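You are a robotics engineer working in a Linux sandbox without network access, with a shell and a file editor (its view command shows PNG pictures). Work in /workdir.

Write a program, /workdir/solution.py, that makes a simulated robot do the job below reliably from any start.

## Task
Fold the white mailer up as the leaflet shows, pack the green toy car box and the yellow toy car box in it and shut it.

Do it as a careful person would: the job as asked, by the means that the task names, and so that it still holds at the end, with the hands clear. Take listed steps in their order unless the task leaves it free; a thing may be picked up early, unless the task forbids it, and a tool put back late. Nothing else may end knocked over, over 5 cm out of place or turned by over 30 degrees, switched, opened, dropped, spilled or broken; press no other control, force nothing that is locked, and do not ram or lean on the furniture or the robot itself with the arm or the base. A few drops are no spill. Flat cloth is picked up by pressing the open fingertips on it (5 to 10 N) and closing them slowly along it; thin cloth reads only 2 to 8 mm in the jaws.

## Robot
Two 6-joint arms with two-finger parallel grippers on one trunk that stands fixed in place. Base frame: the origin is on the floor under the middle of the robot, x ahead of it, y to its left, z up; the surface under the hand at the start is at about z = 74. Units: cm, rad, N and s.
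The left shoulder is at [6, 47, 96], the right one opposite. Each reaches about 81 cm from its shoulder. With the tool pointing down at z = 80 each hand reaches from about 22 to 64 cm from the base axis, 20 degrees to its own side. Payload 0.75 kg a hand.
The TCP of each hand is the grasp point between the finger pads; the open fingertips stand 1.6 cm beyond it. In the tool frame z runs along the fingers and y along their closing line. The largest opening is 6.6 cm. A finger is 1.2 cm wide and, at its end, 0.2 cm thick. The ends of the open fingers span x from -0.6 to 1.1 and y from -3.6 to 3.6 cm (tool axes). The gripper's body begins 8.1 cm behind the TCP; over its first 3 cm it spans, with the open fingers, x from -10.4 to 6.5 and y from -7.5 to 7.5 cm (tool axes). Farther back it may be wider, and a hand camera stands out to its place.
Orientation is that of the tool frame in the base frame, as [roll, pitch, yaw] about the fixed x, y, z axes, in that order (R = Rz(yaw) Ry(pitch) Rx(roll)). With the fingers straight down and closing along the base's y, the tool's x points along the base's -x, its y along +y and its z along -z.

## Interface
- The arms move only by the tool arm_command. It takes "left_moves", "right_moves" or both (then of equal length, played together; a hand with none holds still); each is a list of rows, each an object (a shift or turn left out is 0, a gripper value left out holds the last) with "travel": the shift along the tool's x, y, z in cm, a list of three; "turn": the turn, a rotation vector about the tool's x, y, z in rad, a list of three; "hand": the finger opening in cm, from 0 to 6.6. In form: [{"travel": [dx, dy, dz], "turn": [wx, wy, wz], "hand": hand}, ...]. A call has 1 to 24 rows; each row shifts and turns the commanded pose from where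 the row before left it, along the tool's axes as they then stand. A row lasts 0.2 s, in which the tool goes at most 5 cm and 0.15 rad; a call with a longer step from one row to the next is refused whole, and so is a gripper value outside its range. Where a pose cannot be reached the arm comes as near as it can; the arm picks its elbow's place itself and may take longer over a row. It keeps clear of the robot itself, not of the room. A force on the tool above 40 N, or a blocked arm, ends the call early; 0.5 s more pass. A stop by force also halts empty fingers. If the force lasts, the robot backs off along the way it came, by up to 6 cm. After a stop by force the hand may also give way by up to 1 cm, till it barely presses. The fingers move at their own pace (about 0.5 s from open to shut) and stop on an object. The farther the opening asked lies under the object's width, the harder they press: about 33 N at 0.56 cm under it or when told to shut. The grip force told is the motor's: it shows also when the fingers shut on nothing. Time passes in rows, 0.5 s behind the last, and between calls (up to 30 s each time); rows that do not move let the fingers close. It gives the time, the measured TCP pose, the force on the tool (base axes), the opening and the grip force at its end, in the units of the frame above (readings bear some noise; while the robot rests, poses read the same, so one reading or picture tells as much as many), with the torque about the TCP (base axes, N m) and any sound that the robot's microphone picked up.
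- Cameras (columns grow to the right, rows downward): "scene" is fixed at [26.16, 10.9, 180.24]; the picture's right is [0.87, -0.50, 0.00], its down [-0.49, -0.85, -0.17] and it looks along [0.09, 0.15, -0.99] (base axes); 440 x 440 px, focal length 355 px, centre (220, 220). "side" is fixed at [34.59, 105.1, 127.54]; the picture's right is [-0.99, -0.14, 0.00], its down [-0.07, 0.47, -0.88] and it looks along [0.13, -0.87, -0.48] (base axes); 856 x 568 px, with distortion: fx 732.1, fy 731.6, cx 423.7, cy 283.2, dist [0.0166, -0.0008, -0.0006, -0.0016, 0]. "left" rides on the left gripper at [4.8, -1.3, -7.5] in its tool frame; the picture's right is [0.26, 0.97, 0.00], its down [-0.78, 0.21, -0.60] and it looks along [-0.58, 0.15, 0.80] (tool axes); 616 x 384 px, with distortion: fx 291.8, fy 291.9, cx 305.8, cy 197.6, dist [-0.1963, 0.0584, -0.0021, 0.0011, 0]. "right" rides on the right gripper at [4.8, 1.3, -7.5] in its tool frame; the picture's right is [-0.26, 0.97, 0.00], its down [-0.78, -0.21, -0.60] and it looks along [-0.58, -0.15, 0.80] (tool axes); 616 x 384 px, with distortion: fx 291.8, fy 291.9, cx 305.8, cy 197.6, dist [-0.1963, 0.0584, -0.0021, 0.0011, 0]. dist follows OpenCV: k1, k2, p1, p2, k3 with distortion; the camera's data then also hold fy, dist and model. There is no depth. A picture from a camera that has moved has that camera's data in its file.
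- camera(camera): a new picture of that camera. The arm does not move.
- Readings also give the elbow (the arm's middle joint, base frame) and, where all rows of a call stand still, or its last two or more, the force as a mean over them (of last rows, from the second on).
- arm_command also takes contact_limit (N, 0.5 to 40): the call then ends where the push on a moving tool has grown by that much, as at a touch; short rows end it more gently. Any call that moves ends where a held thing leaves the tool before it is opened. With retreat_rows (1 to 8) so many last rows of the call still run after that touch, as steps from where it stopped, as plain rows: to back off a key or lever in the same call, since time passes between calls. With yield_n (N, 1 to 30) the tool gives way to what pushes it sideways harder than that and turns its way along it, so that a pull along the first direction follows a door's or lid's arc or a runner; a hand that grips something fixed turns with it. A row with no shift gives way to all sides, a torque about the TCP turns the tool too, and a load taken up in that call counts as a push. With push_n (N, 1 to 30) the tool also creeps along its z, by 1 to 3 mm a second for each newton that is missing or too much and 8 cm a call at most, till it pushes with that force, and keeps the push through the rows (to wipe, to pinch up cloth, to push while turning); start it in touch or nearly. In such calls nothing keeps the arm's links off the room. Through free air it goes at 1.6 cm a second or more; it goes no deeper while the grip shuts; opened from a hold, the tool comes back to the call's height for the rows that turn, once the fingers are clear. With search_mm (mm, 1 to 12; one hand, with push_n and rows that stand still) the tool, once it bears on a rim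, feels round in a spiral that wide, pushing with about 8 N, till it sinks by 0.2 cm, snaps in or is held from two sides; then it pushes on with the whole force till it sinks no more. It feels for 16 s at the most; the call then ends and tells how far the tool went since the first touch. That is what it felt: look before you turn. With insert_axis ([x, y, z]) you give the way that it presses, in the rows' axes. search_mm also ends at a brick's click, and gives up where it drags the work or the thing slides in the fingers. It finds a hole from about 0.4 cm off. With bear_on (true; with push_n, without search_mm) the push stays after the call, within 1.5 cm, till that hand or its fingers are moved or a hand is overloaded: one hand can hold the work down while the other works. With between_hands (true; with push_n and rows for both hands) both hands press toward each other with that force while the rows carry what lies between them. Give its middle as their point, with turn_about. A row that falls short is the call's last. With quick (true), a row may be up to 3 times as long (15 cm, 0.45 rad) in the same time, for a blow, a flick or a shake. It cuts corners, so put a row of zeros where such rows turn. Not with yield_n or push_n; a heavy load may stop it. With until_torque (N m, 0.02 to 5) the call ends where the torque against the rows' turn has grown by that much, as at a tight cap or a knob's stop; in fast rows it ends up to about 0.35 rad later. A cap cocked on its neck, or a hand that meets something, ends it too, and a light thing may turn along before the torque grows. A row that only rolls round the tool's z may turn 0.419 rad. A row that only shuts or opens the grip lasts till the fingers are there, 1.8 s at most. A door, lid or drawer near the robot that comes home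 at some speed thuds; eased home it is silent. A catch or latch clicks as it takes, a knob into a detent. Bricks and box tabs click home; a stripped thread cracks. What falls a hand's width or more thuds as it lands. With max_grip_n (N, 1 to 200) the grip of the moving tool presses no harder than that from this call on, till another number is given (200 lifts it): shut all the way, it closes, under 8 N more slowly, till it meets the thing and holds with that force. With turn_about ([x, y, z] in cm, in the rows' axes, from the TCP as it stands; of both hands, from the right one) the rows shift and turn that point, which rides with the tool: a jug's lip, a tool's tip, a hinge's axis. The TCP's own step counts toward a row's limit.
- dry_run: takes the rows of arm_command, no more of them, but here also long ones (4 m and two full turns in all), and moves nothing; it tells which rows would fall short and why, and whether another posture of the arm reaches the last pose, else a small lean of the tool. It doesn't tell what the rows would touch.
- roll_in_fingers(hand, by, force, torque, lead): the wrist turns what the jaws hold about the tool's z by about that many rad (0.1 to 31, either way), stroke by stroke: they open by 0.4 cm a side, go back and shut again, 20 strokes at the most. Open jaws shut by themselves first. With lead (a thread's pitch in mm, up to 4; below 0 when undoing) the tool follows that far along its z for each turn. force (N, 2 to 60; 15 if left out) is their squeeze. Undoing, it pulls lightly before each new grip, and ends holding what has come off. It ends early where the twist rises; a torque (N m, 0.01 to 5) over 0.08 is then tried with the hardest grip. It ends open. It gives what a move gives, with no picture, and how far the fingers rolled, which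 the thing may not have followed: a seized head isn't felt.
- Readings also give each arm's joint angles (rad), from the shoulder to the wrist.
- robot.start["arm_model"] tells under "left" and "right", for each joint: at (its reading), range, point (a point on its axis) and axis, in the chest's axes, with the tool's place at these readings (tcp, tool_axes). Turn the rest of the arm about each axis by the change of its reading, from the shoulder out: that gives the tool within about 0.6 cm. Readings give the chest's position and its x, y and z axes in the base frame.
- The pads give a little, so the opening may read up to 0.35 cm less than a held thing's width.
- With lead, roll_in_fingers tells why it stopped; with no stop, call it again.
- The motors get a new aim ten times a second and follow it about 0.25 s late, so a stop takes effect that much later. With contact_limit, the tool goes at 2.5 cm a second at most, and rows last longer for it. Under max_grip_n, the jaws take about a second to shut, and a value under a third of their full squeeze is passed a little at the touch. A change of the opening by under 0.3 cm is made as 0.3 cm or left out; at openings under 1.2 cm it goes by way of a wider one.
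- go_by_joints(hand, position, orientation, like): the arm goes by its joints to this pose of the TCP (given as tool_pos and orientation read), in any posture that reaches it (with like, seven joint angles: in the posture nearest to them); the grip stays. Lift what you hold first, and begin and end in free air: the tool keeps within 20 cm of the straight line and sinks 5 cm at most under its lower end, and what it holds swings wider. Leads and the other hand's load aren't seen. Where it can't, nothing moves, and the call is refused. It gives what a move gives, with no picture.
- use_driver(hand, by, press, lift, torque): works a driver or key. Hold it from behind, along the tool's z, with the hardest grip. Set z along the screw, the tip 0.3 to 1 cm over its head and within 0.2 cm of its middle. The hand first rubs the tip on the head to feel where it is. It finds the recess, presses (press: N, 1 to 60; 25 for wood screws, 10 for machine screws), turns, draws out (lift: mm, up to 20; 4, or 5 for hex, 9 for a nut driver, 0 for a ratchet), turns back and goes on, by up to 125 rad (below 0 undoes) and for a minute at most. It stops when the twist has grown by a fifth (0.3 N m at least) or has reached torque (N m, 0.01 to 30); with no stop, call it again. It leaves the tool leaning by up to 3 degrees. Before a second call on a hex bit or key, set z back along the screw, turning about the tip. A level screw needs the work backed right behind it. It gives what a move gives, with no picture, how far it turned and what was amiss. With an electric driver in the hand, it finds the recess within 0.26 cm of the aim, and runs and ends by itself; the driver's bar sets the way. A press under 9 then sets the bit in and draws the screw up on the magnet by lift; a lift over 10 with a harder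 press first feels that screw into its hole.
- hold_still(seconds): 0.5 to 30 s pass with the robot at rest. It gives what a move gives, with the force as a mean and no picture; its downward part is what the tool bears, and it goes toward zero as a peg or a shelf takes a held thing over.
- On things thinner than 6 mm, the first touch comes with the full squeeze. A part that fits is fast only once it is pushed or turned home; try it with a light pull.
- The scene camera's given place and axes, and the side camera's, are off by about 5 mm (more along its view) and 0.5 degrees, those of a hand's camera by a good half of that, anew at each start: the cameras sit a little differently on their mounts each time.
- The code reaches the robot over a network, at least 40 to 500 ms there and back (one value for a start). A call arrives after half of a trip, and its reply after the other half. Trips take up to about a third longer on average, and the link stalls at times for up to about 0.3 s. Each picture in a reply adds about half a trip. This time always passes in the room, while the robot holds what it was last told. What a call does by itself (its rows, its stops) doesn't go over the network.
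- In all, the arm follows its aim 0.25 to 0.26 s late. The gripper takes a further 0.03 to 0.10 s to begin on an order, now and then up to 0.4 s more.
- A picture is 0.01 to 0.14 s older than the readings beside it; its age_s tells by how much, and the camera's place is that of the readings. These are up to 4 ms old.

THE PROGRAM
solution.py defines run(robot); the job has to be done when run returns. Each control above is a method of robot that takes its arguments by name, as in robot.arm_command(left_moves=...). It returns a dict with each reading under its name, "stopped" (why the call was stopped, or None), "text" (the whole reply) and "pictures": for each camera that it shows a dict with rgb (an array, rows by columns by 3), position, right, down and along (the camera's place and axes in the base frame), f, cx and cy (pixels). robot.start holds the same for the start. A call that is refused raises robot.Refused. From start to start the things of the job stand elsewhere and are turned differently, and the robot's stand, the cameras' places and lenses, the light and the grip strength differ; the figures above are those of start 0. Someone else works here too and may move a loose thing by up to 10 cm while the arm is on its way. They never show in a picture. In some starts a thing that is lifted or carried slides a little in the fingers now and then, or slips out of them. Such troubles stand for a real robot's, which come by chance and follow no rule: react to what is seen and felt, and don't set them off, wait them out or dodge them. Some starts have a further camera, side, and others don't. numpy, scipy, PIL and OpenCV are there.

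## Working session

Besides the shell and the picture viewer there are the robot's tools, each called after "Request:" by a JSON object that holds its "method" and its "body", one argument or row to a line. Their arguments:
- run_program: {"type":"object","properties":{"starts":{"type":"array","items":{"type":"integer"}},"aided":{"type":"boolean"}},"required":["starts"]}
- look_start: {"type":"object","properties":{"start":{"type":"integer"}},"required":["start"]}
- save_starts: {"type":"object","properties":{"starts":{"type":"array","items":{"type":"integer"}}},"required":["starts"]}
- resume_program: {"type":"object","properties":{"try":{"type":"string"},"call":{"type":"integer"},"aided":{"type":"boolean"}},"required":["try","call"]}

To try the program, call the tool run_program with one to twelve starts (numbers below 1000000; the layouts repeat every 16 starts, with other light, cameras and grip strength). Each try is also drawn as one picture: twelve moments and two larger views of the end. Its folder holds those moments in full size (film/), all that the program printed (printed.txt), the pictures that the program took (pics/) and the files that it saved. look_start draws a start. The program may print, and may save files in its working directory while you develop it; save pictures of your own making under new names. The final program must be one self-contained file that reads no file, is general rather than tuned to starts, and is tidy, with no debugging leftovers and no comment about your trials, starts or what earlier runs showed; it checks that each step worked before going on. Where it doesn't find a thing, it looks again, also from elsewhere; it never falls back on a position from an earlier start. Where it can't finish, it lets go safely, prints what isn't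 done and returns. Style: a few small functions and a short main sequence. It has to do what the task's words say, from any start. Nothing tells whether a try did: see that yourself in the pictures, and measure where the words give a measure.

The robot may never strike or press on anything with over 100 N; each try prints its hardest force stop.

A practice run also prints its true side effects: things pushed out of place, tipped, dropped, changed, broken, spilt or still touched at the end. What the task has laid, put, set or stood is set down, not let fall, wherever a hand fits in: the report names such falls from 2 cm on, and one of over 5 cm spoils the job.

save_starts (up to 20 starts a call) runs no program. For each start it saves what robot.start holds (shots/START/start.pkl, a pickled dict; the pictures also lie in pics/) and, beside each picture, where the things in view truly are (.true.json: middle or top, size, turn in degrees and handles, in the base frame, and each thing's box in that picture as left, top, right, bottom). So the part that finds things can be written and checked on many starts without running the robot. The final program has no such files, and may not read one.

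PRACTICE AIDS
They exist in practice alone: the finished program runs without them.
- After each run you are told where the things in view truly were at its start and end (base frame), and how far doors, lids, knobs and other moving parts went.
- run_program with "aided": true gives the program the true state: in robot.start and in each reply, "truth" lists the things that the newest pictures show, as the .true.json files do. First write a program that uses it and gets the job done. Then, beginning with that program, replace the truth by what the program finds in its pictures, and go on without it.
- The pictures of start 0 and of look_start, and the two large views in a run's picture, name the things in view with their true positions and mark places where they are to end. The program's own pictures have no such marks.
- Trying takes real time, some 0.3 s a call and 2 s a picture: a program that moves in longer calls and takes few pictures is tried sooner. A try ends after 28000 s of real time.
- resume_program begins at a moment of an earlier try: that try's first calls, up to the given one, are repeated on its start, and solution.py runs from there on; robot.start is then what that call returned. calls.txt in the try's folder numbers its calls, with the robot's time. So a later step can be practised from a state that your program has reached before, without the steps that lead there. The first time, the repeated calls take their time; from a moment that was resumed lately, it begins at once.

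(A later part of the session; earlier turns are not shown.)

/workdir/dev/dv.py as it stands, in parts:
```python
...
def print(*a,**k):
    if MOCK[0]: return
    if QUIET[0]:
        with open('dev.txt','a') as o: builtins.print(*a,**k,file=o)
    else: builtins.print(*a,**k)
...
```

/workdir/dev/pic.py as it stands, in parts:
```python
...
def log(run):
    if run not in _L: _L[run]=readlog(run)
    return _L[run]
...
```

```bash
cd /workdir; cat src/f_pack.py src/h_main.py
```

```text
# ---------------------------------------------------------------- the toy car boxes

CAR_GRIP, CAR_HOLD = 8.0, 0.6                           # squeeze, and the fingertips' height over its bottom
PACKING_LEAN = 18                                       # keeps the hand clear of the upright lid
LOOKOUTS = (36, [-Y]), (16, [-X]), (24, [X]), (31, [Y])


class Grasp(namedtuple("Grasp", "x y heading lean")):
    """Jaws across a toy car box: the hand's camera is toward `heading`, and the hand leans away from it."""

    def pose(self, height, grip=None):
        return Frame(self.x, self.y, self.heading).pose(height * Z, down(self.lean, 180), X, grip)

    def twist(self, arm):
        """The heading from 0 to 360 degrees, counted from where the wrist's range ends."""
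        x, y = np.array(self[:2]) - (arm.mirror @ SHOULDER)[:2]
        return (self.heading - np.degrees(np.arctan2(y, x))) % 360

    def twisted(self, arm, twist):
        return self._replace(heading=self.heading + twist - self.twist(arm))


def choose_grasp(arm, place):
    """A way to take a toy car box that the arm reaches: if it can be, the one in which it is packed; or None."""
    for lean in (PACKING_LEAN, -18, 34, -34):
        for grasp in sorted((Grasp(*place[:2], place[2] + a, lean) for a in (0, 180)), key=lambda g: -arm.side * g.twist(arm)):
            poses = [grasp.pose(height) for height in (CAR_HOLD, 3.5, 9)]
            joints = [arm.joints_for(pose, POSTURE) for pose in poses]
            if all(within_reach(q, 0.12) and q[2] > 0.5 and q[4] > 0.2 for q in joints) and all(map(clear_of_platform, poses)):
                return grasp
    return None


def draw_nearer(rig, arm, place):
    """Slide a toy car box toward the middle of the arm's reach, with shut fingers resting on it."""
    x, y = place[:2] - (arm.mirror @ SHOULDER)[:2]
    frame, lean = Frame(*place[:2], np.degrees(np.arctan2(y, x))), ramp(np.hypot(x, y), [40, 62], [0, 35])
    top, shift = frame.pose(CAR[2] * Z, down(lean, 180), -X), 8 * unit((arm.home - frame.origin) * [1, 1, 0])
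    rig.travel({arm: top._replace(tip=top.tip + Z)}, clear=8)
    way = [(0, -6 * Z), (shift, shift / 4 - 6 * Z), (shift, None), (shift + 7 * Z, None)]
    rig.move({arm: [top._replace(tip=top.tip + step, force=force) for step, force in way]}, speed=4)


def spot_car(rig, colour):
    """Look for a toy car box from above, then with the hands' cameras from several places."""
    for lookout in (None, *LOOKOUTS):
        if lookout:
            rig.travel({arm: Pose(arm.home + 10 * Z, arm.goal.R) for arm in rig.arms})
            stand_clear(rig, *lookout)
        for arm in (None, *rig.arms):
            place = find_car(rig.look(arm), colour)
            if place is not None:
                return place
    raise Failure(f"the {colour} toy car box was not found")


def nearer_arm(rig, place):
    return rig.left if place[1] > WORK[1] else rig.right


def holds_car(arm):
    return abs(arm.width - CAR[1] + 0.1) < 0.45 and arm.squeeze > 2


def pick_car(rig, arm, colour, place):
    """Take a toy car box, looking at it again just before the fingers go down; gives the grasp."""
    for clear in (9, 3.5, 3.5, 3.5, 3.5):
        grasp = choose_grasp(arm, place)
        if grasp is None:
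            draw_nearer(rig, arm, place)
            break
        rig.travel({arm: grasp.pose(3.5, OPEN)}, clear)
        place = find_car(rig.look(arm), colour)
        if place is None:
            break
        askew = (place[2] - grasp.heading + 90) % 180 - 90
        if np.linalg.norm(place[:2] - grasp[:2]) > 0.8 or abs(askew) > 5:
            continue
        grasp = Grasp(*place[:2], grasp.heading + askew, grasp.lean)
        rig.move({arm: [grasp.pose(2.5), grasp.pose(CAR_HOLD)]}, speed=5)
        rig.settle({arm: grasp.pose(CAR_HOLD)}, 0.2)
        rig.grip(arm, 0, CAR_GRIP)
        if holds_car(arm):
            return grasp
        let_go_of_car(rig, arm)
    raise Failure(f"the {colour} toy car box was not picked up")


def let_go_of_car(rig, arm, opening=OPEN):
    rig.grip(arm, opening)
    rig.move({arm: Pose(arm.goal.tip + 3 * Z, arm.goal.R)}, speed=6)


def carry(rig, arm, way, speed):
    rig.move({arm: way}, speed, go_on=lambda: holds_car(arm))
    if not holds_car(arm):
        raise Failure("the toy car box slipped out of the fingers")


def carry_low(rig, arm, start, end):
    """Carry a toy car box level and just off the table, making a wide turn in free room beside the mailer."""
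    first, last = start.twist(arm), end.twist(arm)
    via = Grasp(38.5, WORK[1] - 29 * arm.side, 0, start.lean)
    stages = [start, via.twisted(arm, first), via.twisted(arm, last), end] if abs(last - first) > 50 else [start, end]
    carry(rig, arm, start.pose(2.5), 5)
    carry(rig, arm, [Grasp(*row[:2], 0, start.lean).twisted(arm, row[2]).pose(2.5) for a, b in zip(stages, stages[1:])
                     for row in np.linspace([*a[:2], a.twist(arm)], [*b[:2], b.twist(arm)], 4)[1:]], 10)


def set_down(rig, arm, grasp, floor, opening=OPEN):
    rig.move({arm: grasp.pose(floor + CAR_HOLD + 1)}, speed=5)
    rig.move({arm: grasp.pose(floor + CAR_HOLD - 0.1)._replace(force=-Z)}, speed=2)
    let_go_of_car(rig, arm, opening)


def put_aside(rig, arm, grasp):
    """Lay the held toy car box where it is out of the way and easy to take again."""
    aside = Grasp(51, WORK[1] - 30 * arm.side, 180 * (grasp.lean < 0) - 10 * arm.side, grasp.lean)
    carry_low(rig, arm, grasp, aside)
    set_down(rig, arm, aside, 0)
    rig.move({arm: aside.pose(16)})


def packing_grasp(mailer, arm, u, v):
    return Grasp(*mailer.frame.seen_by(arm)([u, v, 0])[:2], mailer.place[2] + 90, PACKING_LEAN)


def look_inside(mailer, arm):
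    """Note which toy car boxes show on the mailer's floor."""
    rig, at = mailer.rig, partial(packing_grasp, mailer, arm)
    rig.move({arm: at(0, 0).pose(9, OPEN)}, speed=10)
    view = rig.look(arm)
    mailer.contents |= {colour for colour in COLOURS if paint_inside(view, colour, mailer.frame) > 3}
    rig.move({arm: at(17, -2).pose(12)}, speed=10)


def pack_car(mailer, colour):
    """Lay a toy car box in its own half of the mailer, allowing for where it sits in the fingers."""
    rig, place = mailer.rig, spot_car(mailer.rig, colour)
    arm = nearer_arm(rig, place)
    at, half = partial(packing_grasp, mailer, arm), arm.side * (-1 if colour == "green" else 1)
    over = [at(u, v).pose(8.5) for u, v in ((15, -1), (6, -0.3), (2.55 * half, 0.3))]
    grasp = pick_car(rig, arm, colour, place)
    if grasp.lean != PACKING_LEAN:
        return put_aside(rig, arm, grasp)
    carry_low(rig, arm, grasp, at(18, -2))
    mailer.confirm()
    carry(rig, arm, over, 10)
    rig.settle({arm: over[-1]})
    seen = find_car(rig.look(arm), colour, arm.now.tip[2] - TABLE - CAR_HOLD)
    ahead = np.inf if seen is None else (np.r_[seen[:2], 0] - arm.now.tip) @ mailer.frame.axes[:, 1]
    if abs(ahead) > 1.5:
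        carry(rig, arm, over[1::-1] + [at(24, -2).pose(8.5)], 10)
        return set_down(rig, arm, at(24, -2), 0)
    set_down(rig, arm, at(2.55 * half, 0.45 - ahead), CARD, 4.7)
    rig.move({arm: at(2.55 * half, 0).pose(9, 5)}, speed=10)
    look_inside(mailer, arm)


# ---------------------------------------------------------------- the steps

# `act` gets the number of earlier attempts; `check` looks whether the step is done.
Step = namedtuple("Step", "name act check attempts", defaults=(4,))
ENDS = {"front": -1, "back": 1}


def sweep(name, low, high, step):
    return [{name: angle} for angle in range(low, high + 1, step)]


WALLS = sweep("back wall", 51, 99, 3), sweep("front wall", 52, 104, 4)


def centre(mailer, place, slack):
    """Bring the mailer back to where the next step can reach it."""
    for _ in range(4):
        if mailer.lies_at(place, slack):
            return
        if max(mailer.angle("left outer wall"), mailer.angle("right outer wall")) < 10:
            drag_blank(mailer, place)
        else:
            arm = nearer_arm(mailer.rig, mailer.place + 5 * Y)
            take_lid(mailer, arm)
            leave_lid(mailer, arm, place)
        mailer.inspect({}, *WALLS if mailer.angle("back wall") >= 50 else ())
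    raise Failure("the mailer could not be brought back within reach")


def survey_step(mailer, poses, sightings):
    def act(_):
        mailer.locate()
        calibrate(mailer.rig, mailer, poses, sightings)
        surveyed.append(poses)

    surveyed = []
    return Step("find the mailer and check the arms against it", act, lambda: bool(surveyed), 2)


def parking_step(rig, colour):
    in_the_way = lambda place: abs(place[1] - WORK[1]) < 27

    def act(_):
        place = spot_car(rig, colour)
        if in_the_way(place):
            arm = nearer_arm(rig, place)
            put_aside(rig, arm, pick_car(rig, arm, colour, place))

    return Step(f"move the {colour} toy car box out of the way", act, lambda: not in_the_way(spot_car(rig, colour)), 6)


def fetching_step(mailer):
    def check():
        mailer.locate()
        return mailer.lies_at(WORK, [0.7, 1.5, 2.5])

    def act(attempt):
        if attempt or not check():
            drag_blank(mailer, WORK)

    return Step("bring the mailer within reach of both arms", act, check, 8)


def wall_step(mailer, end, fold, least, *scans):
    def act(_):
        centre(mailer, WORK + [0.3, 0, 0], [1.3, 2, 4])
        fold(mailer)

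    def check():
        mailer.inspect({f"{end} wall": 82}, sweep(f"{end} wall", 0, 105, 3), *scans)
        return mailer.angle(f"{end} wall") > least

    return Step(f"fold the {end} wall up", act, check, 9)


def ears_step(mailer, arm, other):
    ears = {f"{arm.name} {end} ear": sign for end, sign in ENDS.items()}

    def act(_):
        centre(mailer, *STANDING)
        holder = hold_inside(mailer, other)
        for name, end in ears.items():
            if mailer.angle(name) < 78:
                fold_ear(mailer.rig, arm, holder, end)
        holder.leave()

    def check():
        mailer.inspect(dict.fromkeys(ears, 93), *WALLS, *(sweep(name, -35, 115, 5) for name in ears))
        return min(map(mailer.angle, ears)) >= 78

    return Step(f"fold the {arm.name} ears in", act, check)


def side_shapes(arm, outers, rolls):
    return [dict(zip(side_parts(arm), (outer, roll / 2, roll / 2))) for outer in outers for roll in rolls]


def side_parts(arm):
    return [f"{arm.name} {part}" for part in ("outer wall", "wall top", "inner wall")]


def raising_step(mailer, arm, other):
    def act(attempt):
        centre(mailer, *STANDING)
        holder = hold_inside(mailer, other)
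        raise_side(mailer.rig, arm, holder, attempt)
        holder.leave()

    def check():
        raised = side_shapes(arm, [26], [18])[0]
        mailer.inspect(raised, side_shapes(arm, [0], [0]) + side_shapes(arm, range(4, 37, 2), range(10, 27, 4)), *WALLS)
        return mailer.angle(f"{arm.name} outer wall") > 15

    return Step(f"raise the {arm.name} side flap", act, check)


def locking_step(mailer, arm, other):
    rig, parts = mailer.rig, side_parts(arm)

    def act(_):
        centre(mailer, *STANDING)
        holder, side = WallHolder(mailer, other), mailer.frame.seen_by(arm)
        roll_side(rig, arm, holder, mailer.angle(parts[0]) > 38)
        holder.leave()
        take_lid(mailer, other, look=False)
        press_side(rig, arm, side, close_side(rig, arm, side))
        leave_lid(mailer, other, WORK)

    def check():
        locked = dict.fromkeys(parts, 90)
        mailer.inspect(locked, [locked] + side_shapes(arm, range(15, 76, 10), range(20, 121, 20)), *WALLS)
        return min(map(mailer.angle, parts)) > 80

    return Step(f"fold the {arm.name} side wall up and lock it", act, check)


def packing_step(mailer, colour):
    rig = mailer.rig

    def act(attempt):
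        centre(mailer, WORK, [1.3, 1.5, 3])
        if attempt:
            rig.travel({rig.left: packing_grasp(mailer, rig.left, 17, -2).pose(12, OPEN)}, before_descent=mailer.confirm)
            look_inside(mailer, rig.left)
        if colour not in mailer.contents:
            pack_car(mailer, colour)

    def check():
        mailer.inspect()
        return colour in mailer.contents

    return Step(f"pack the {colour} toy car box", act, check, 7)


def wing_step(mailer, arm, other, place):
    name = f"{arm.name} wing"

    def act(attempt):
        centre(mailer, WORK, [1.5, 1.8, 4])
        fold_wing(mailer, arm, other, 160 + 3 * attempt)
        leave_lid(mailer, other, place)

    def check():
        mailer.inspect({name: 90}, sweep("lid", -12, 12, 3), sweep(name, 0, 120, 4))
        return mailer.angle(name) > 83

    return Step(f"fold the lid's {name} in", act, check)


def shutting_step(mailer):
    rig = mailer.rig

    def act(_):
        if max(mailer.angle("lid"), mailer.angle("tuck")) < 20:
            centre(mailer, SHUTTING, [1.3, 1.5, 3])
        stop = Backstop(mailer, rig.left)
        if max(mailer.angle("lid"), mailer.angle("tuck")) < 20:
            crease_tuck(rig, rig.right, stop)
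            mailer.folds.update(lid=3.0, tuck=52.0)
        shut_lid(rig, rig.right, stop, np.clip(mailer.angle("lid"), 0, 60), np.clip(mailer.angle("tuck"), 35, 66))

    def check():
        mailer.inspect({"lid": 90, "tuck": 90}, sweep("lid", -6, 93, 3), sweep("tuck", 0, 110, 5))
        return mailer.angle("lid") > 84

    return Step("shut the lid", act, check)


def plan_job(mailer):
    """The steps in the leaflet's order."""
    rig, sightings = mailer.rig, []
    left, right = rig.arms
    return [
        survey_step(mailer, SURVEY[1:4], sightings),
        *(parking_step(rig, colour) for colour in COLOURS),
        fetching_step(mailer),
        survey_step(mailer, SURVEY, sightings),
        wall_step(mailer, "front", fold_front_wall, 79, *(sweep(f"{arm.name} front ear", -48, 24, 6) for arm in rig.arms)),
        wall_step(mailer, "back", fold_back_wall, 64, WALLS[1]),
        ears_step(mailer, right, left), ears_step(mailer, left, right),
        raising_step(mailer, right, left), locking_step(mailer, right, left),
        raising_step(mailer, left, right), locking_step(mailer, left, right),
        *(packing_step(mailer, colour) for colour in COLOURS),
        wing_step(mailer, left, right, WORK), wing_step(mailer, right, left, SHUTTING),
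        shutting_step(mailer),
    ]


def back_off(rig):
    """Let go of whatever the hands hold and draw them back; a toy car box is set down first."""
    for arm in sorted(rig.arms, key=lambda arm: arm.now.tip[2]):
        loaded = holds_car(arm)
        with suppress(Failure):
            if loaded:
                tip, R = arm.now[:2]
                rig.move({arm: Pose(np.r_[tip[:2], TABLE + CAR_HOLD + 0.1], R)}, speed=4)
        with suppress(Failure):
            rig.grip(arm, min(arm.width + 1.5, OPEN) if loaded or arm.width < 0.1 else OPEN)
            tip, R = arm.now[:2]
            rig.move({arm: [Pose(tip - 7 * R[:, 2] + rise * Z, R) for rise in (0.5, 3)]}, speed=8)


def carry_out(rig, step):
    for attempt in range(step.attempts):
        try:
            step.act(attempt)
        except Failure as trouble:
            print(f"{step.name}: {trouble}")
            back_off(rig)
        if step.check():
            return
    raise Failure(f"no success in {step.attempts} attempts")


def run(robot):
    rig = Rig(robot)
    todo = plan_job(Mailer(rig))
    try:
        while todo:
            carry_out(rig, todo[0])
            todo.pop(0)
        print("The mailer is folded, packed and shut.")
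    except Failure as trouble:
        back_off(rig)
        print(f"Stopped: {trouble}. Not done: {'; '.join(step.name for step in todo)}.")
```

```bash
cd /workdir; cat src/e_fold.py
```

```text
# ---------------------------------------------------------------- folding

class Crease(namedtuple("Crease", "at out up length")):
    """A fold line through `at`; its flap lies along `out` and folds toward `up`."""

    def along(self, angle):
        return np.cos(np.radians(angle)) * self.out + np.sin(np.radians(angle)) * self.up

    def point(self, angle, radius, behind=0.0):
        return self.at + radius * self.along(angle) - behind * self.along(angle + 90)

    def resistance(self, angle, radius):
        """The push that holds the flap at an angle."""
        bend = np.radians(min(angle, 17 + (angle - 17) / 3))
        return 1.5 * self.length * bend / radius * self.along(angle + 90)


def steps(start, end, step=10):
    return np.linspace(start, end, int(np.ceil(abs(end - start) / step)) + 1)[1:]


def ramp(x, xs, ys):
    return float(np.interp(x, xs, ys))


class Holder:
    """Shut fingers that pin the card to the table and push back against the other hand."""

    def __init__(self, mailer, arm, u, v, lean, push=22.0, camera=-Y, clear=5, rise=2.0, look=True):
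        self.rig, self.frame, self.arm, self.rise = mailer.rig, mailer.frame, arm, rise
        at = lambda w, force=None: self.frame.seen_by(arm).pose([u, v, w], down(lean), camera, force=force)
        self.pose = at(CARD + 0.05, -push * Z)
        self.rig.travel({arm: at(1.2)}, clear, before_descent=mailer.confirm if look else None)
        self.rig.move({arm: self.pose}, speed=2)

    def against(self, arm, path, speed):
        back = lambda pose: self.pose.force - (0 if pose.force is None else 0.7 * pose.force * [1, 1, 0])
        self.rig.move({arm: path, self.arm: [self.pose._replace(force=back(pose)) for pose in path]}, speed=speed)

    def leave(self):
        self.rig.move({self.arm: self.pose._replace(force=-3 * Z)})
        tip, R = self.arm.now[:2]
        away = tip + self.rise * Z - 12 * unit(R[:, 2] * [1, 1, 0])
        self.rig.move({self.arm: [Pose(tip + 0.3 * Z - (self.rise - 2) * R[:, 2], R), Pose(away, R)]})


def hold_inside(mailer, arm):
    camera = Y + 0.5 * X
    mailer.rig.travel({arm: mailer.frame.seen_by(arm).pose([9, -3, 9], down(20), camera)}, clear=9, exact=False)
    return Holder(mailer, arm, 1.5, -1.3, 20, camera=camera, clear=9, rise=9.5)


def flick(rig, arm, holder, at, crease, width, preload, lift=60):
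    """Raise a flap that lies flat; gives its crease as felt, or None if the edge slipped off the finger.

    One open finger is set on the table and drawn against the flap's free edge, carries the edge up
    by friction and lets it go, so that the flap stands off the table.
    """
    foot, out = crease.at * [1, 1, 0] + width * crease.out, crease.out
    felt = lambda: (arm.now.tip - at(foot).tip) @ holder.frame.seen_by(arm).axes
    rig.travel({arm: at(foot + 0.9 * out + 3 * Z)}, clear=8)
    rig.move({arm: at(foot + 0.9 * out + 0.8 * Z)}, speed=5)
    rig.move({arm: at(foot + 0.9 * out, -4 * Z)}, speed=2)
    floor = np.clip(felt()[2], -0.4, 0.4) * Z
    holder.against(arm, [at(foot + floor, -4 * out - 6 * Z), at(foot + floor, -preload * out - 5 * Z)], speed=2)
    arc = crease._replace(at=crease.at + floor + np.clip(felt() @ out, -0.5, 0.5) * out)
    holder.against(arm, [at(arc.point(a, width - 0.1, 0.1), -preload * arc.along(a)) for a in (0.47 * lift, lift)], speed=20)
    slipped = felt() @ out < -0.62 * width
    holder.against(arm, [at(arc.point(lift, width + 0.8)), at(arc.point(0.6 * lift, width + 1.8))], speed=8)
    return arc, slipped


def push_path(at, crease, width, start, end, reach=1.5):
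    """The finger gets in behind a flap that stands off the table and pushes it on."""
    path = []
    for angle in steps(start, end):
        radius = width - ramp(angle, [0, 50], [0.1, reach])
        force = crease.resistance(angle, radius) - ramp(angle, [10, 50], [4, 0]) * crease.along(angle)
        path.append(at(crease.point(angle, radius, 0.14), force, angle))
    return path


def fold_front_wall(mailer):
    """Card springs back, so this wall, like each flap, is folded far past upright."""
    rig, arm, width = mailer.rig, mailer.rig.right, 6.01
    side = mailer.frame.seen_by(arm)
    holder = Holder(mailer, rig.left, -0.5, 4, 42)
    at = lambda point, force=None, a=0: side.pose(point, down(ramp(a, [30, 120], [9, 24]), -90), X, OPEN, -Y, force)
    wall = Crease(np.array([4, -5.4, 0.14]), -Y, Z, 17)
    if mailer.angle("front wall") < 20:
        (wall, slipped), angle = flick(rig, arm, holder, at, wall, width, 14), 163
        if slipped:
            raise Failure("the wall's edge slipped off the finger")
    else:
        angle = 167
        rig.travel({arm: at(wall.point(36, width + 1.8))}, clear=8)
    rig.move({arm: [at(wall.point(15, width + 1.2)), at(wall.point(3, width + 0.9))]}, speed=6)
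    path = push_path(at, wall, width, 0, angle)
    holder.against(arm, [at(wall.point(3, width), 3 * Y)] + path, speed=6)
    rig.insist(arm, path[-1])
    holder.against(arm, push_path(at, wall, width, angle, 110) + [at(wall.point(80, r), a=100) for r in (4.5, 9)], speed=8)
    holder.leave()


def on_ear(side, wall, angle, grip=0.0, shift=0 * X, force=None):
    """Jaws on the back wall's ear, with the wall at an angle."""
    bend, slant = (ramp(angle, [0, 45, 90, 120, 150], ys) for ys in ([50, 36, 4, -27, -49], [0, 22, 33, 21, -3]))
    ear, held = (Crease(wall.point(a, 4.2), X, wall.along(a + 90), 5.6) for a in (angle, min(angle, 150)))
    upright = wall.along(min(angle, 150))
    fingers = -np.cos(np.radians(slant)) * held.along(bend) - np.sin(np.radians(slant)) * upright
    return side.pose(ear.point(bend, 1.7, 0.14) + shift, fingers, -upright, grip, held.along(bend - 90), force)


def take_ear(mailer, start):
    """Take the back wall's right ear between the jaws; gives the wall's crease as felt."""
    rig, arm = mailer.rig, mailer.rig.right
    side, wall = mailer.frame.seen_by(arm), Crease(np.array([8.49, 5.4, 0.14]), Y, Z, 17)
    if start > 0:
        rig.travel({arm: on_ear(side, wall, start, 5, 6 * X + Z)}, clear=9, before_descent=mailer.confirm)
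        rig.move({arm: [on_ear(side, wall, start, grip) for grip in (5, 1.3)]}, speed=4)
        rig.grip(arm, 0, 25)
    else:
        holder = Holder(mailer, rig.left, 1, 8.4, 40)
        at = lambda point, force=None: side.pose(point, down(15), -Y, OPEN, X, force)
        ear, _ = flick(rig, arm, holder, at, Crease(np.array([8.49, 8.4, 0.14]), X, Z, 5.6), 4.91, 11)
        wall = wall._replace(at=ear.at - 3 * Y)
        jaws = lambda grip, *shift: on_ear(side, wall, 0, grip, np.array(shift))
        rig.move({arm: [jaws(4, 4.6, -0.8, 1), jaws(4, 4.4, -0.8, -1.1)]}, speed=8)
        holder.against(arm, [jaws(4, 1.8, -0.6, -1.1), jaws(4, 0, 0, 0), jaws(1.3, 0, 0, 0)], speed=4)
        rig.grip(arm, 0, 25)
        holder.leave()
    if not 0.08 < arm.width < 0.6:
        raise Failure("the ear is not between the jaws")
    return wall


def fold_back_wall(mailer, angle=158):
    """Turn the back wall by its ear; the holding hand changes its place before the lid comes over."""
    rig, arm = mailer.rig, mailer.rig.right
    start = mailer.angle("back wall") * (mailer.angle("back wall") > 12)
    side, wall = mailer.frame.seen_by(arm), take_ear(mailer, start)
    eased = lambda a, b: [on_ear(side, wall, a) for a in steps(a, b)]

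    def turned(a, b, press):
        force = lambda a: wall.resistance(a, 4.2) - ramp(a, [50, 90, 120, 153], press) * wall.along(a)
        return [on_ear(side, wall, a, force=force(a)) for a in steps(a, b)]

    if start < 45:
        holder = Holder(mailer, rig.left, 2, -2.3, 42, push=25, camera=Y, look=False)
        holder.against(arm, turned(start, 85, [2, 2, 2, 2]) + eased(85, 45), speed=6)
        holder.leave()
    holder = Holder(mailer, rig.left, 14.2, -1, 42, look=False)
    path = turned(max(start, 45), angle, [3, 12, 9, 2])
    holder.against(arm, path, speed=6)
    rig.insist(arm, path[-1])
    holder.against(arm, eased(angle, 88), speed=6)
    rig.grip(arm, 2.5)
    rig.move({arm: on_ear(side, wall, 88, 2.5, 6 * X + 2 * Z)})
    holder.leave()


def fold_ear(rig, arm, holder, end, angle=163):
    """Sweep the front (end = -1) or back (1) ear in with shut fingers.

    They pass low under the lid's wing at the back, and start close to the wall at the front, where the ear is bent out.
    """
    side = holder.frame.seen_by(arm)
    ear = Crease(np.array([8.49, 5.6 * end, 1.3]), X, -end * Y, 5.6)

    def at(point, a=0, force=None):
        fingers = down(ramp(a, [-100, -15], [27, 50]), ramp(a, [60, 140], [0, -12 * end]))
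        return side.pose(point, fingers, Y if end > 0 else 0.5 * Z - Y, force=force)

    def swept(a):
        point = ear.point(a, ramp(a, [-100, -15], [4, 3.3]), 0.27 + 0.5 * abs(np.cos(np.radians(a))))
        return at(point + ramp(a, [-100, -15], [1.3, 0]) * Z, a, ear.resistance(max(a, 0), 3.3))

    entry = [at([16.5, 12.5, 4.3]), at([11, 12.5, 1.3])] if end > 0 else [at([5.8, -10, w], -110) for w in (8, 2.6)]
    path = [swept(a) for a in steps(-15 if end > 0 else -105, angle, 15)]
    rig.travel({arm: entry[0]}, clear=8)
    holder.against(arm, entry[1:] + path, speed=8)
    rig.insist(arm, path[-1])
    holder.against(arm, path[-2:-7:-1] + [at([18, 2 * end, 4])], speed=8)


class WallHolder(Holder):
    """Jaws that hold the front wall upright, so that its ear stops the side wall."""

    def __init__(self, mailer, arm):
        self.rig, self.frame, self.arm = mailer.rig, mailer.frame, arm
        self.pose = self.at(1, -5.3, 3)._replace(force=-10 * Z)
        self.rig.travel({arm: self.at(4, -6.4, 9, OPEN)}, clear=9, before_descent=mailer.confirm)
        self.rig.move({arm: [self.at(1, -6.4, 3), self.at(1, -5.6, 3, 1.5)]}, speed=6)
        self.rig.grip(arm, 0)
        if not 0.08 < arm.width < 0.8:
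            raise Failure("the front wall is not between the jaws")
        self.rig.move({arm: self.pose}, speed=3)

    def at(self, u, v, w, grip=None):
        return self.frame.seen_by(self.arm).pose([u, v, w], turn(X, -2) @ down(28), -X, grip)

    def leave(self):
        self.rig.move({self.arm: self.at(1, -5.4, 3)})
        self.rig.grip(self.arm, 3.5)
        self.rig.move({self.arm: [self.at(4, -5.8, 9), self.at(13, -5, 15)]})


def on_lid(mailer, arm, u=1.5, height=15.2, grip=None, force=None):
    """Jaws across the open lid and its tuck flap, from above."""
    tilt = mailer.angle("back wall") + 0.6 * mailer.angle("lid") - 90
    point = np.array([u, 5.4, 0]) + height * turn(X, tilt) @ Z
    return mailer.frame.seen_by(arm).pose(point, turn(X, 0.4 * tilt) @ down(42), -X, grip, None, force)


def take_lid(mailer, arm, look=True):
    """Take the open lid and hold it upright, which also holds the mailer in its place."""
    rig, at = mailer.rig, partial(on_lid, mailer, arm)
    rig.travel({arm: at(13, 19, OPEN)}, clear=16, before_descent=mailer.confirm if look else None)
    rig.move({arm: [at(6, 18), at(grip=5), at(grip=1.5)]}, speed=6)
    rig.grip(arm, 0)
    if not 0.08 < arm.width < 1.0:
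        raise Failure("the lid is not between the jaws")
    mailer.folds.update({"back wall": 87.0, "lid": 0.0})
    rig.move({arm: at(force=-6 * Z)}, speed=3)


def leave_lid(mailer, arm, place):
    """Slide the mailer to a place by its lid and let go."""
    at, mailer.place = partial(on_lid, mailer, arm), place
    mailer.rig.move({arm: at()}, speed=4)
    mailer.rig.grip(arm, 4.5)
    mailer.rig.move({arm: [at(6, 18), at(16, 19)]})


OUTER_WALL = Crease(np.array([8.83, 0, 0.14]), X, Z, 11)


def raise_side(rig, arm, holder, effort):
    """Lift a side's whole flap, so that its three creases all begin to give."""
    side = holder.frame.seen_by(arm)
    at = lambda point, force=None, a=0: side.pose(point, down(ramp(a, [30, 120], [12, 24])), -Y, OPEN, X, force)
    arc, _ = flick(rig, arm, holder, at, OUTER_WALL._replace(at=np.array([12.5, -0.5, 0.14])), 8.81, 9 + effort, 40)
    flap = arc._replace(at=arc.at - 3.67 * X)
    rig.move({arm: [at(flap.point(8, 14)), at(flap.point(1.5, 13.4))]}, speed=6)
    path = push_path(at, flap, 12.48, 0, 80)
    holder.against(arm, [at(flap.point(1.5, 12.48), -2 * X)] + path, speed=8)
    holder.against(arm, path[-2:-5:-1] + [at(flap.point(40, 15), a=80)], speed=10)


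def on_side(side, point, lean, grip, force=None, finger=-X):
    """Jaws across a side wall, with the inner finger (or another) at a point."""
    v, forward = ramp(lean, [5, 16], [-0.75, -2.4]), ramp(lean, [5, 16, 30], [17, 13, 10])
    pose = side.pose(np.array(point) + v * Y, turn(Y, lean) @ turn(X, forward) @ -Z, -Y, grip or 0, finger, force)
    return pose._replace(grip=grip)


def on_inner_wall(outer, roll, reach):
    """A point `reach` from the inner wall's hinge, with the outer wall and the roll over it at these angles."""
    hinge = OUTER_WALL.point(outer, 6.12) + 0.66 * OUTER_WALL.along(outer + roll / 2)
    return OUTER_WALL._replace(at=hinge).point(outer + roll, reach, 0.14)


def astride_side(side, roll, reach, height):
    """One fingertip on the inner wall, the other backing the upright outer wall."""
    a, b = on_inner_wall(88.5, roll, reach), OUTER_WALL.point(88.5, height, 0.14)
    return on_side(side, a, np.degrees(np.arctan2(a[2] - b[2], b[0] - a[0])), np.linalg.norm(a - b), -Z)


ROLL = [  # outer wall, roll and reach on the inner wall; the hand's lean and opening
    (20, 20, 4.3, 40, 0), (30, 30, 3.9, 40, 0), (45, 32, 3.6, 43, 3),
    (62, 34, 3.3, 45, 4.4), (78, 42, 3.0, 45, 4.6), (86, 58, 2.3, 47, 4.4),
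]


def roll_side(rig, arm, holder, rolled):
    """Stand the outer wall against the ears and roll the inner wall over them, unless it is rolled already."""
    side = holder.frame.seen_by(arm)
    rig.travel({arm: on_side(side, [24, 0, 11], 30, 0)}, clear=11)
    if rolled:
        path = [on_side(side, [u, 0, 4], 48, OPEN, finger=X) for u in (19, 9.4)]
    else:
        rig.move({arm: on_side(side, [23, 0, 2], 40, 0)})
        path = [on_side(side, [20, 0, 3.5], 40, 0)]
        path += [on_side(side, on_inner_wall(*row[:3]), *row[3:], force=-X) for row in ROLL]
    holder.against(arm, path, speed=6)
    holder.against(arm, [astride_side(side, 76, 1.4, 5), astride_side(side, 90, 1.6, 4.9)], speed=3)


def close_side(rig, arm, side):
    """Pinch the inner wall against the outer one and slide down on them, which leads the tabs into their slots."""
    jaws, clicks = partial(on_side, side, finger=X), rig.clicks
    path = [astride_side(side, *row) for row in ((102, 2.2, 4.4), (114, 3, 3.6), (126, 3.7, 2.7), (138, 4.2, 2))]
    rig.move({arm: path + [jaws([9, 0, 1.9], 12, 4, -2 * Z), jaws([9, 0, 1.6], 2, 4, -2 * Z)]}, speed=3)
    for lean, grip in ((-1, 3.4), (-3, 2.8), (-2, 2.2), (0, 1.7)):
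        rig.move({arm: jaws([9, 0, 1.6], lean, grip)}, speed=2)
    for squeeze in (11, 13, 16):
        rig.move({arm: jaws([9, 0, 1.7], 3, 1.3)}, speed=2)
        rig.grip(arm, 0, squeeze)
        if arm.width > 1.5:
            continue
        wall = side.local(arm.now.tip)[0] + arm.width / 2
        for w, lean, push in ((1.4, 3, 15), (1.1, 0, 21), (0.8, -3, 23), (1.2, 0, 2)):
            if rig.clicks < clicks + 2 or push == 2:
                rig.move({arm: jaws([wall - 0.45, 0, w], lean, None, -push * Z)}, speed=1)
        if rig.clicks > clicks:
            break
    if not 0.6 < arm.width < 1.1:
        raise Failure("the inner wall did not come against the outer wall")
    return rig.clicks - clicks


def press_side(rig, arm, side, clicks):
    """Press a side wall's top level, and on until both of its tabs have clicked home."""
    wall, wanted = side.local(arm.now.tip)[0], rig.clicks + 2 - clicks
    over = lambda inward, w, grip=0.35, force=None: on_side(side, [wall - inward, -0.9, w], 0, grip, force, 0 * X)
    rig.grip(arm, 2.8)
    rig.move({arm: [over(0.1, 3.5, 2.8), over(0.1, 7.8, 2.8)]}, speed=8)
    rig.move({arm: over(0.1, 7.3)}, speed=2)
    if arm.width > 0.6:
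        raise Failure("the side wall does not stay down")
    for count, (inward, push) in enumerate(((0.1, 20), (0.35, 20), (0.2, 24))):
        if count < 2 or rig.clicks < wanted:
            rig.move({arm: [over(inward, 7), over(inward, 6.5), over(inward, 6.4, force=-push * Z)]}, speed=2)
            rig.move({arm: [over(inward, 6.4, force=-2 * Z), over(inward, 7.3)]}, speed=2)
    rig.move({arm: [over(0, 8.5), over(-9, 10, 0)]}, speed=8)
```

```bash
cd /workdir; cat dev/dv.py; ls runs/064_start31 runs/064_start31/pics | head -60; cat runs/064_start31/dev.txt | tail -30 | cut -c1-220; cat dev/pic.py
```

```text
"""dev helpers on top of src/*.py"""
import sys,os,re,pickle,glob,json,traceback,builtins
for _f in sorted(glob.glob('/workdir/src/[a-y]_*.py')): exec(compile(open(_f).read(),_f,'exec'))
QUIET=[0]; MOCK=[0]; SIDE_PARTS="outer wall", "wall top", "inner wall"
def print(*a,**k):
    if MOCK[0]: return
    if QUIET[0]:
        with open('dev.txt','a') as o: builtins.print(*a,**k,file=o)
    else: builtins.print(*a,**k)
np.set_printoptions(precision=2,suppress=True,linewidth=200)
def site(frames=None): return '>'.join(f'{f.name}:{f.lineno}' for f in frames or traceback.extract_stack() if re.search(r'src/[d-g]_',f.filename))
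def tfolds(T):
    if isinstance(T,list): T={t['name'].replace('white mailer ',''):t for t in T}
    K={k.replace('lid wing','wing').replace('tuck flap','tuck'):t['now'] for k,t in T.items() if 'now' in t}
    if 'white mailer' in T and 'yaw' in T['white mailer']:
        v=turn(Z,T['white mailer']['yaw'])[:,1]
        def ang(k,out):
            a=np.array(T[k]['axis']); a=a*(1 if abs(a[2])>.3 and a[2]>0 or abs(a[2])<=.3 and a@v*out*(1 if T[k]['pivot'][2]<76 and (np.array(T[k]['pivot'])-T['white mailer']['centre'])@v*out>5.4 else -1)>0 else -1)
            return float(np.degrees(np.arctan2(a[2],a@v*out)))
        for h in('left','right'):
            for e,out in(('front',-1),('back',1)):
                if f'{h} {e} ear' in T and f'{e} wall' not in K: K[f'{e} wall']=ang(f'{h} {e} ear',out)
        for h in('left','right'):
            if f'{h} lid wing' in T and 'lid' not in K and 'back wall' in K: K['lid']=(ang(f'{h} lid wing',1)-K['back wall']+90)%360-90
    return K
class Counter:
    def __init__(s,robot): s.r=robot; s.n=0; s.K={}; s.T={}; s.start=robot.start; s.Refused=robot.Refused; s.m=None
    def __getattr__(s,k):
        f=getattr(s.r,k)
        def g(**kw):
            r=f(**kw); s.n+=1
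            if MOCK[0]: return r
            if 'truth' in r and r.get('pictures'):
                s.truth=r['truth']; s.K.update(tfolds(s.truth)); s.T.update({t['name'].replace('white mailer ',''):t for t in s.truth})
            with open('log.pkl','ab') as o: pickle.dump(dict(n=s.n,kind=k,kw=kw,r={a:b for a,b in r.items() if a!='pictures'},site=site(),place=s.m.place,K=dict(s.K),arms={a.name:(a.offset,a.aimed,a.push) for a in s.m.rig.arms}),o)
            extra=[l[:150] for l in r.get('text','').split('\n') if l and not re.match(r'(t:|left_|right_|chest|stops so|left joints|right joints)',l)] if k!='camera' else []
            if extra: print(s.n,'>>',site(),extra)
            return r
        return g
def readlog(run):
    L=[]
    with open(sorted(glob.glob(f'/workdir/runs/{run}*'))[0]+'/log.pkl','rb') as f:
        while True:
            try: L.append(pickle.load(f))
            except EOFError: return L
AB={n:''.join(w[0] for w in n.split())+('g' if 'wing' in n else '') for n in PANELS}
_measure=Mailer.measure
def measure(s,views,expected,scans):
    before=s.place.copy(),dict(s.folds); _measure(s,views,expected,scans); c=s.rig.robot
    if MOCK[0]: return
    tp=np.array([*c.T['white mailer']['centre'][:2],c.T['white mailer']['yaw']]) if c.T else s.place
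    with open('views.pkl','ab') as o: pickle.dump((c.n,[(v.raw,v.R,v.eye,v.hidden) for v in views],expected,scans,before,tp,dict(c.K)),o)
    K=c.K or s.folds; told=s.__dict__.setdefault('told',{}); err=lambda k:s.angle(k)-K[k]; e=(s.place-tp+[0,0,180])%[999,999,360]; e=np.r_[(s.place-tp)[:2],e[2]-180]
    print(c.n,'SEEN',tp.round(1),e.round(1) if np.abs(e/[.5,.5,1.5]).max()>1 else '',' '.join(f"{AB[k]}{a:.0f}"+(f"{err(k):+.0f}" if abs(err(k))>4.5 else '') for k,a in K.items() if abs(a-told.get(k,0))>3 or (any(k in x[0] for x in scans) and abs(err(k))>4.5)))
    told.update(K)
Mailer.measure=measure
_view=View.__init__
def view(s,picture,*a): _view(s,picture,*a); s.raw=picture
View.__init__=view
_flick=flick
def flick(rig,arm,holder,at,crease,width,*a):
    r=_flick(rig,arm,holder,at,crease,width,*a); c=rig.robot
    if c.T:
        c.camera(camera=arm.name); k={6.01:'front wall',4.91:'right back ear',8.81:arm.name+' inner wall'}[width]
        print(c.n,'FLICK',AB[k],round(c.K.get(k,-99)),round(c.K.get(arm.name+' wall top',0)),(r[0].at-crease.at).round(2),r[1])
    return r
_back=back_off
def back_off(rig):
    print(rig.robot.n,'BACKOFF',site(traceback.extract_tb(sys.exc_info()[2]))); _back(rig)
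SHORT='survey1 parkg parky fetch survey2 front back rears lears rraise rside lraise lside green yellow lwing rwing shut'.split()
def setup(robot,resume=None):
    c=Counter(robot); QUIET[0]=1; st=None
    if resume:
        st=pickle.load(open(glob.glob(f'/workdir/runs/{resume[0]}*')[0]+f'/state/{resume[1]}.pkl','rb'))
        c.n=st['n']; c.start=st['start']; c.K=st.get('K',{})
    b=Rig(c); m=c.m=Mailer(b); robot.rig=b; robot.m=m
    if st:
        for a in b.arms: a.__dict__.update(st[a.name])
        m.place,m.folds,b.scene_pose,m.contents=st['mailer']
    return b,m
def mark(b,m,name):
    if MOCK[0]: return
    r=b.robot.hold_still(seconds=0.5); [a.read(r) for a in b.arms]; os.makedirs('state',exist_ok=True)
    pickle.dump(dict(n=b.robot.n,start=dict(b.robot.start),K=b.robot.K,mailer=(m.place,m.folds,b.scene_pose,m.contents),left=b.left.__dict__,right=b.right.__dict__),open(f'state/{name}.pkl','wb'))
    print('MARK',name,b.robot.n)
def drive(robot,resume=None,until=None):
    go_on(*setup(robot,resume),resume and resume[1],until)
def go_on(b,m,after,until=None):
    S=dict(zip(SHORT,plan_job(m)))
    for k in SHORT[SHORT.index(after)+1 if after else 0:]:
        try: carry_out(b,S[k])
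        except Failure as e:
            print('FAILED',k,e); builtins.print('FAILED',k,e); back_off(b); return
        mark(b,m,k)
        if k==until: break
def rejoin(robot,resume):
    """state from a mark, arms as they are now"""
    b,m=setup(robot,resume)
    for a in b.arms: a.read(robot.start); a.resync()
    return b,m
def show(b,m,arm,tag,*names):
    c=b.robot; c.camera(camera=arm.name); F=m.frame.seen_by(arm); R=F.axes.T@arm.now.R[:,2]
    print(c.n,tag,F.local(arm.now.tip),f'lean {np.degrees(np.arctan2(-R[0],-R[2])):.0f} w{arm.width:.2f} g{arm.squeeze:.0f} F',(arm.force@F.axes).round(),[round(c.K.get(k,-99),1) for k in names or [f'{arm.name} {p}' for p in SIDE_PARTS]],'clicks',b.clicks)

def _spy(name):
    f=globals()[name]
    def g(rig,arm,*a):
        r=f(rig,arm,*a); c=rig.robot
        if c.T and not MOCK[0]: show(rig,c.m,arm,name,*[f'{arm.name} {p}' for p in SIDE_PARTS],'front wall','back wall')
        return r
    globals()[name]=g
for _n in('raise_side','roll_side','close_side','press_side'): _spy(_n)
runs/064_start31:
calls.txt
dev.txt
film
film.png
log.pkl
pics
printed.txt
solution.py
state

runs/064_start31/pics:
000_left.json
000_left.png
000_right.json
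000_right.png
000_scene.json
000_scene.png
000_side.json
000_side.png
004_scene.json
004_scene.png
008_left.json
008_left.png
009_right.json
009_right.png
013_left.json
013_left.png
014_right.json
014_right.png
018_left.json
018_left.png
019_right.json
019_right.png
023_scene.json
023_scene.png
025_scene.json
025_scene.png
027_scene.json
027_scene.png
028_left.json
028_left.png
029_right.json
029_right.png
034_scene.json
034_scene.png
035_left.json
035_left.png
036_right.json
036_right.png
042_scene.json
042_scene.png
043_left.json
043_left.png
044_right.json
044_right.png
053_scene.json
053_scene.png
054_left.json
054_left.png
MARK survey1 21
move the green toy car box out of the way: the green toy car box was not found
53 BACKOFF spot_car:56
FAILED parkg the green toy car box was not found
87 BACKOFF spot_car:56
import sys; sys.path.insert(0,'/workdir/dev')
from dv import *
from builtins import print
_L={}
def log(run):
    if run not in _L: _L[run]=readlog(run)
    return _L[run]
def picfile(run,n):
    k=sum(1 for l in log(run) if l['kind']=='camera' and l['n']<=n)
    fs=[f for f in sorted(glob.glob(f'/workdir/runs/{run}/pics/*.png'),key=lambda f:int(f.split('/')[-1].split('_')[0])) if '/000_' not in f]
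    return fs[k-1]
def rebuild(run,n):
    """the view of call n with the rig as it was"""
    l=next(l for l in log(run) if l['n']==n); states=[pickle.load(open(f,'rb')) for f in glob.glob(f'/workdir/runs/{run}/state/*.pkl')]
    st=max((s for s in states if s['n']<=n),key=lambda s:s['n'])
    f=picfile(run,n); pic=json.load(open(f[:-4]+'.json')); pic['rgb']=cv2.imread(f)[...,::-1]
    class R: start=st['start']; camera=lambda s,camera:{'pictures':{camera:pic}}
    b=Rig(R()); b.scene_pose=st['mailer'][2]
    last=max((x for x in log(run) if x['n']<=n and x['kind']!='camera'),key=lambda x:x['n'])
    for a in b.arms: a.__dict__.update(st[a.name]); a.read(last['r'])
    arm={'left':b.left,'right':b.right}.get(l['kw']['camera'])
    return b.look(arm),l,b,arm
if __name__=='__main__':
    ims=[]
    for a in sys.argv[1:]:
        run,n=a.split(':'); f=picfile(run,int(n)); im=cv2.imread(f)
        if 'scene' not in f: im=im[::-1,::-1]
        im=cv2.resize(im,(int(im.shape[1]*384/im.shape[0]),384)); im=cv2.copyMakeBorder(im,0,0,0,616-im.shape[1],0)
        cv2.putText(im,a,(3,14),0,0.5,(0,255,255),1); ims.append(im)
    while len(ims)%2: ims.append(0*ims[0])
    cv2.imwrite('/workdir/view/a.png',np.vstack([np.hstack(ims[k:k+2]) for k in range(0,len(ims),2)]))
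```

```bash
cd /workdir; python - <<'E'
import sys; sys.path.insert(0,'dev')
from pic import *
for l in log('064_start31'):
    if l['kind']=='camera' and l['n']>20: print(l['n'],l['kw'],l['site'])
E
python dev/pic.py 064_start31:23 064_start31:24 064_start31:28 064_start31:29 064_start31:35 064_start31:36 064_start31:43 064_start31:44 2>&1 | tail -3
```

```text
22 {'camera': 'scene'} spot_car:53
23 {'camera': 'left'} spot_car:53
24 {'camera': 'right'} spot_car:53
28 {'camera': 'scene'} spot_car:53
29 {'camera': 'left'} spot_car:53
30 {'camera': 'right'} spot_car:53
34 {'camera': 'scene'} spot_car:53
35 {'camera': 'left'} spot_car:53
36 {'camera': 'right'} spot_car:53
43 {'camera': 'scene'} spot_car:53
44 {'camera': 'left'} spot_car:53
45 {'camera': 'right'} spot_car:53
51 {'camera': 'scene'} spot_car:53
52 {'camera': 'left'} spot_car:53
53 {'camera': 'right'} spot_car:53
58 {'camera': 'scene'} spot_car:53
59 {'camera': 'left'} spot_car:53
60 {'camera': 'right'} spot_car:53
65 {'camera': 'scene'} spot_car:53
66 {'camera': 'left'} spot_car:53
67 {'camera': 'right'} spot_car:53
72 {'camera': 'scene'} spot_car:53
73 {'camera': 'left'} spot_car:53
74 {'camera': 'right'} spot_car:53
79 {'camera': 'scene'} spot_car:53
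80 {'camera': 'left'} spot_car:53
81 {'camera': 'right'} spot_car:53
85 {'camera': 'scene'} spot_car:53
86 {'camera': 'left'} spot_car:53
87 {'camera': 'right'} spot_car:53
```

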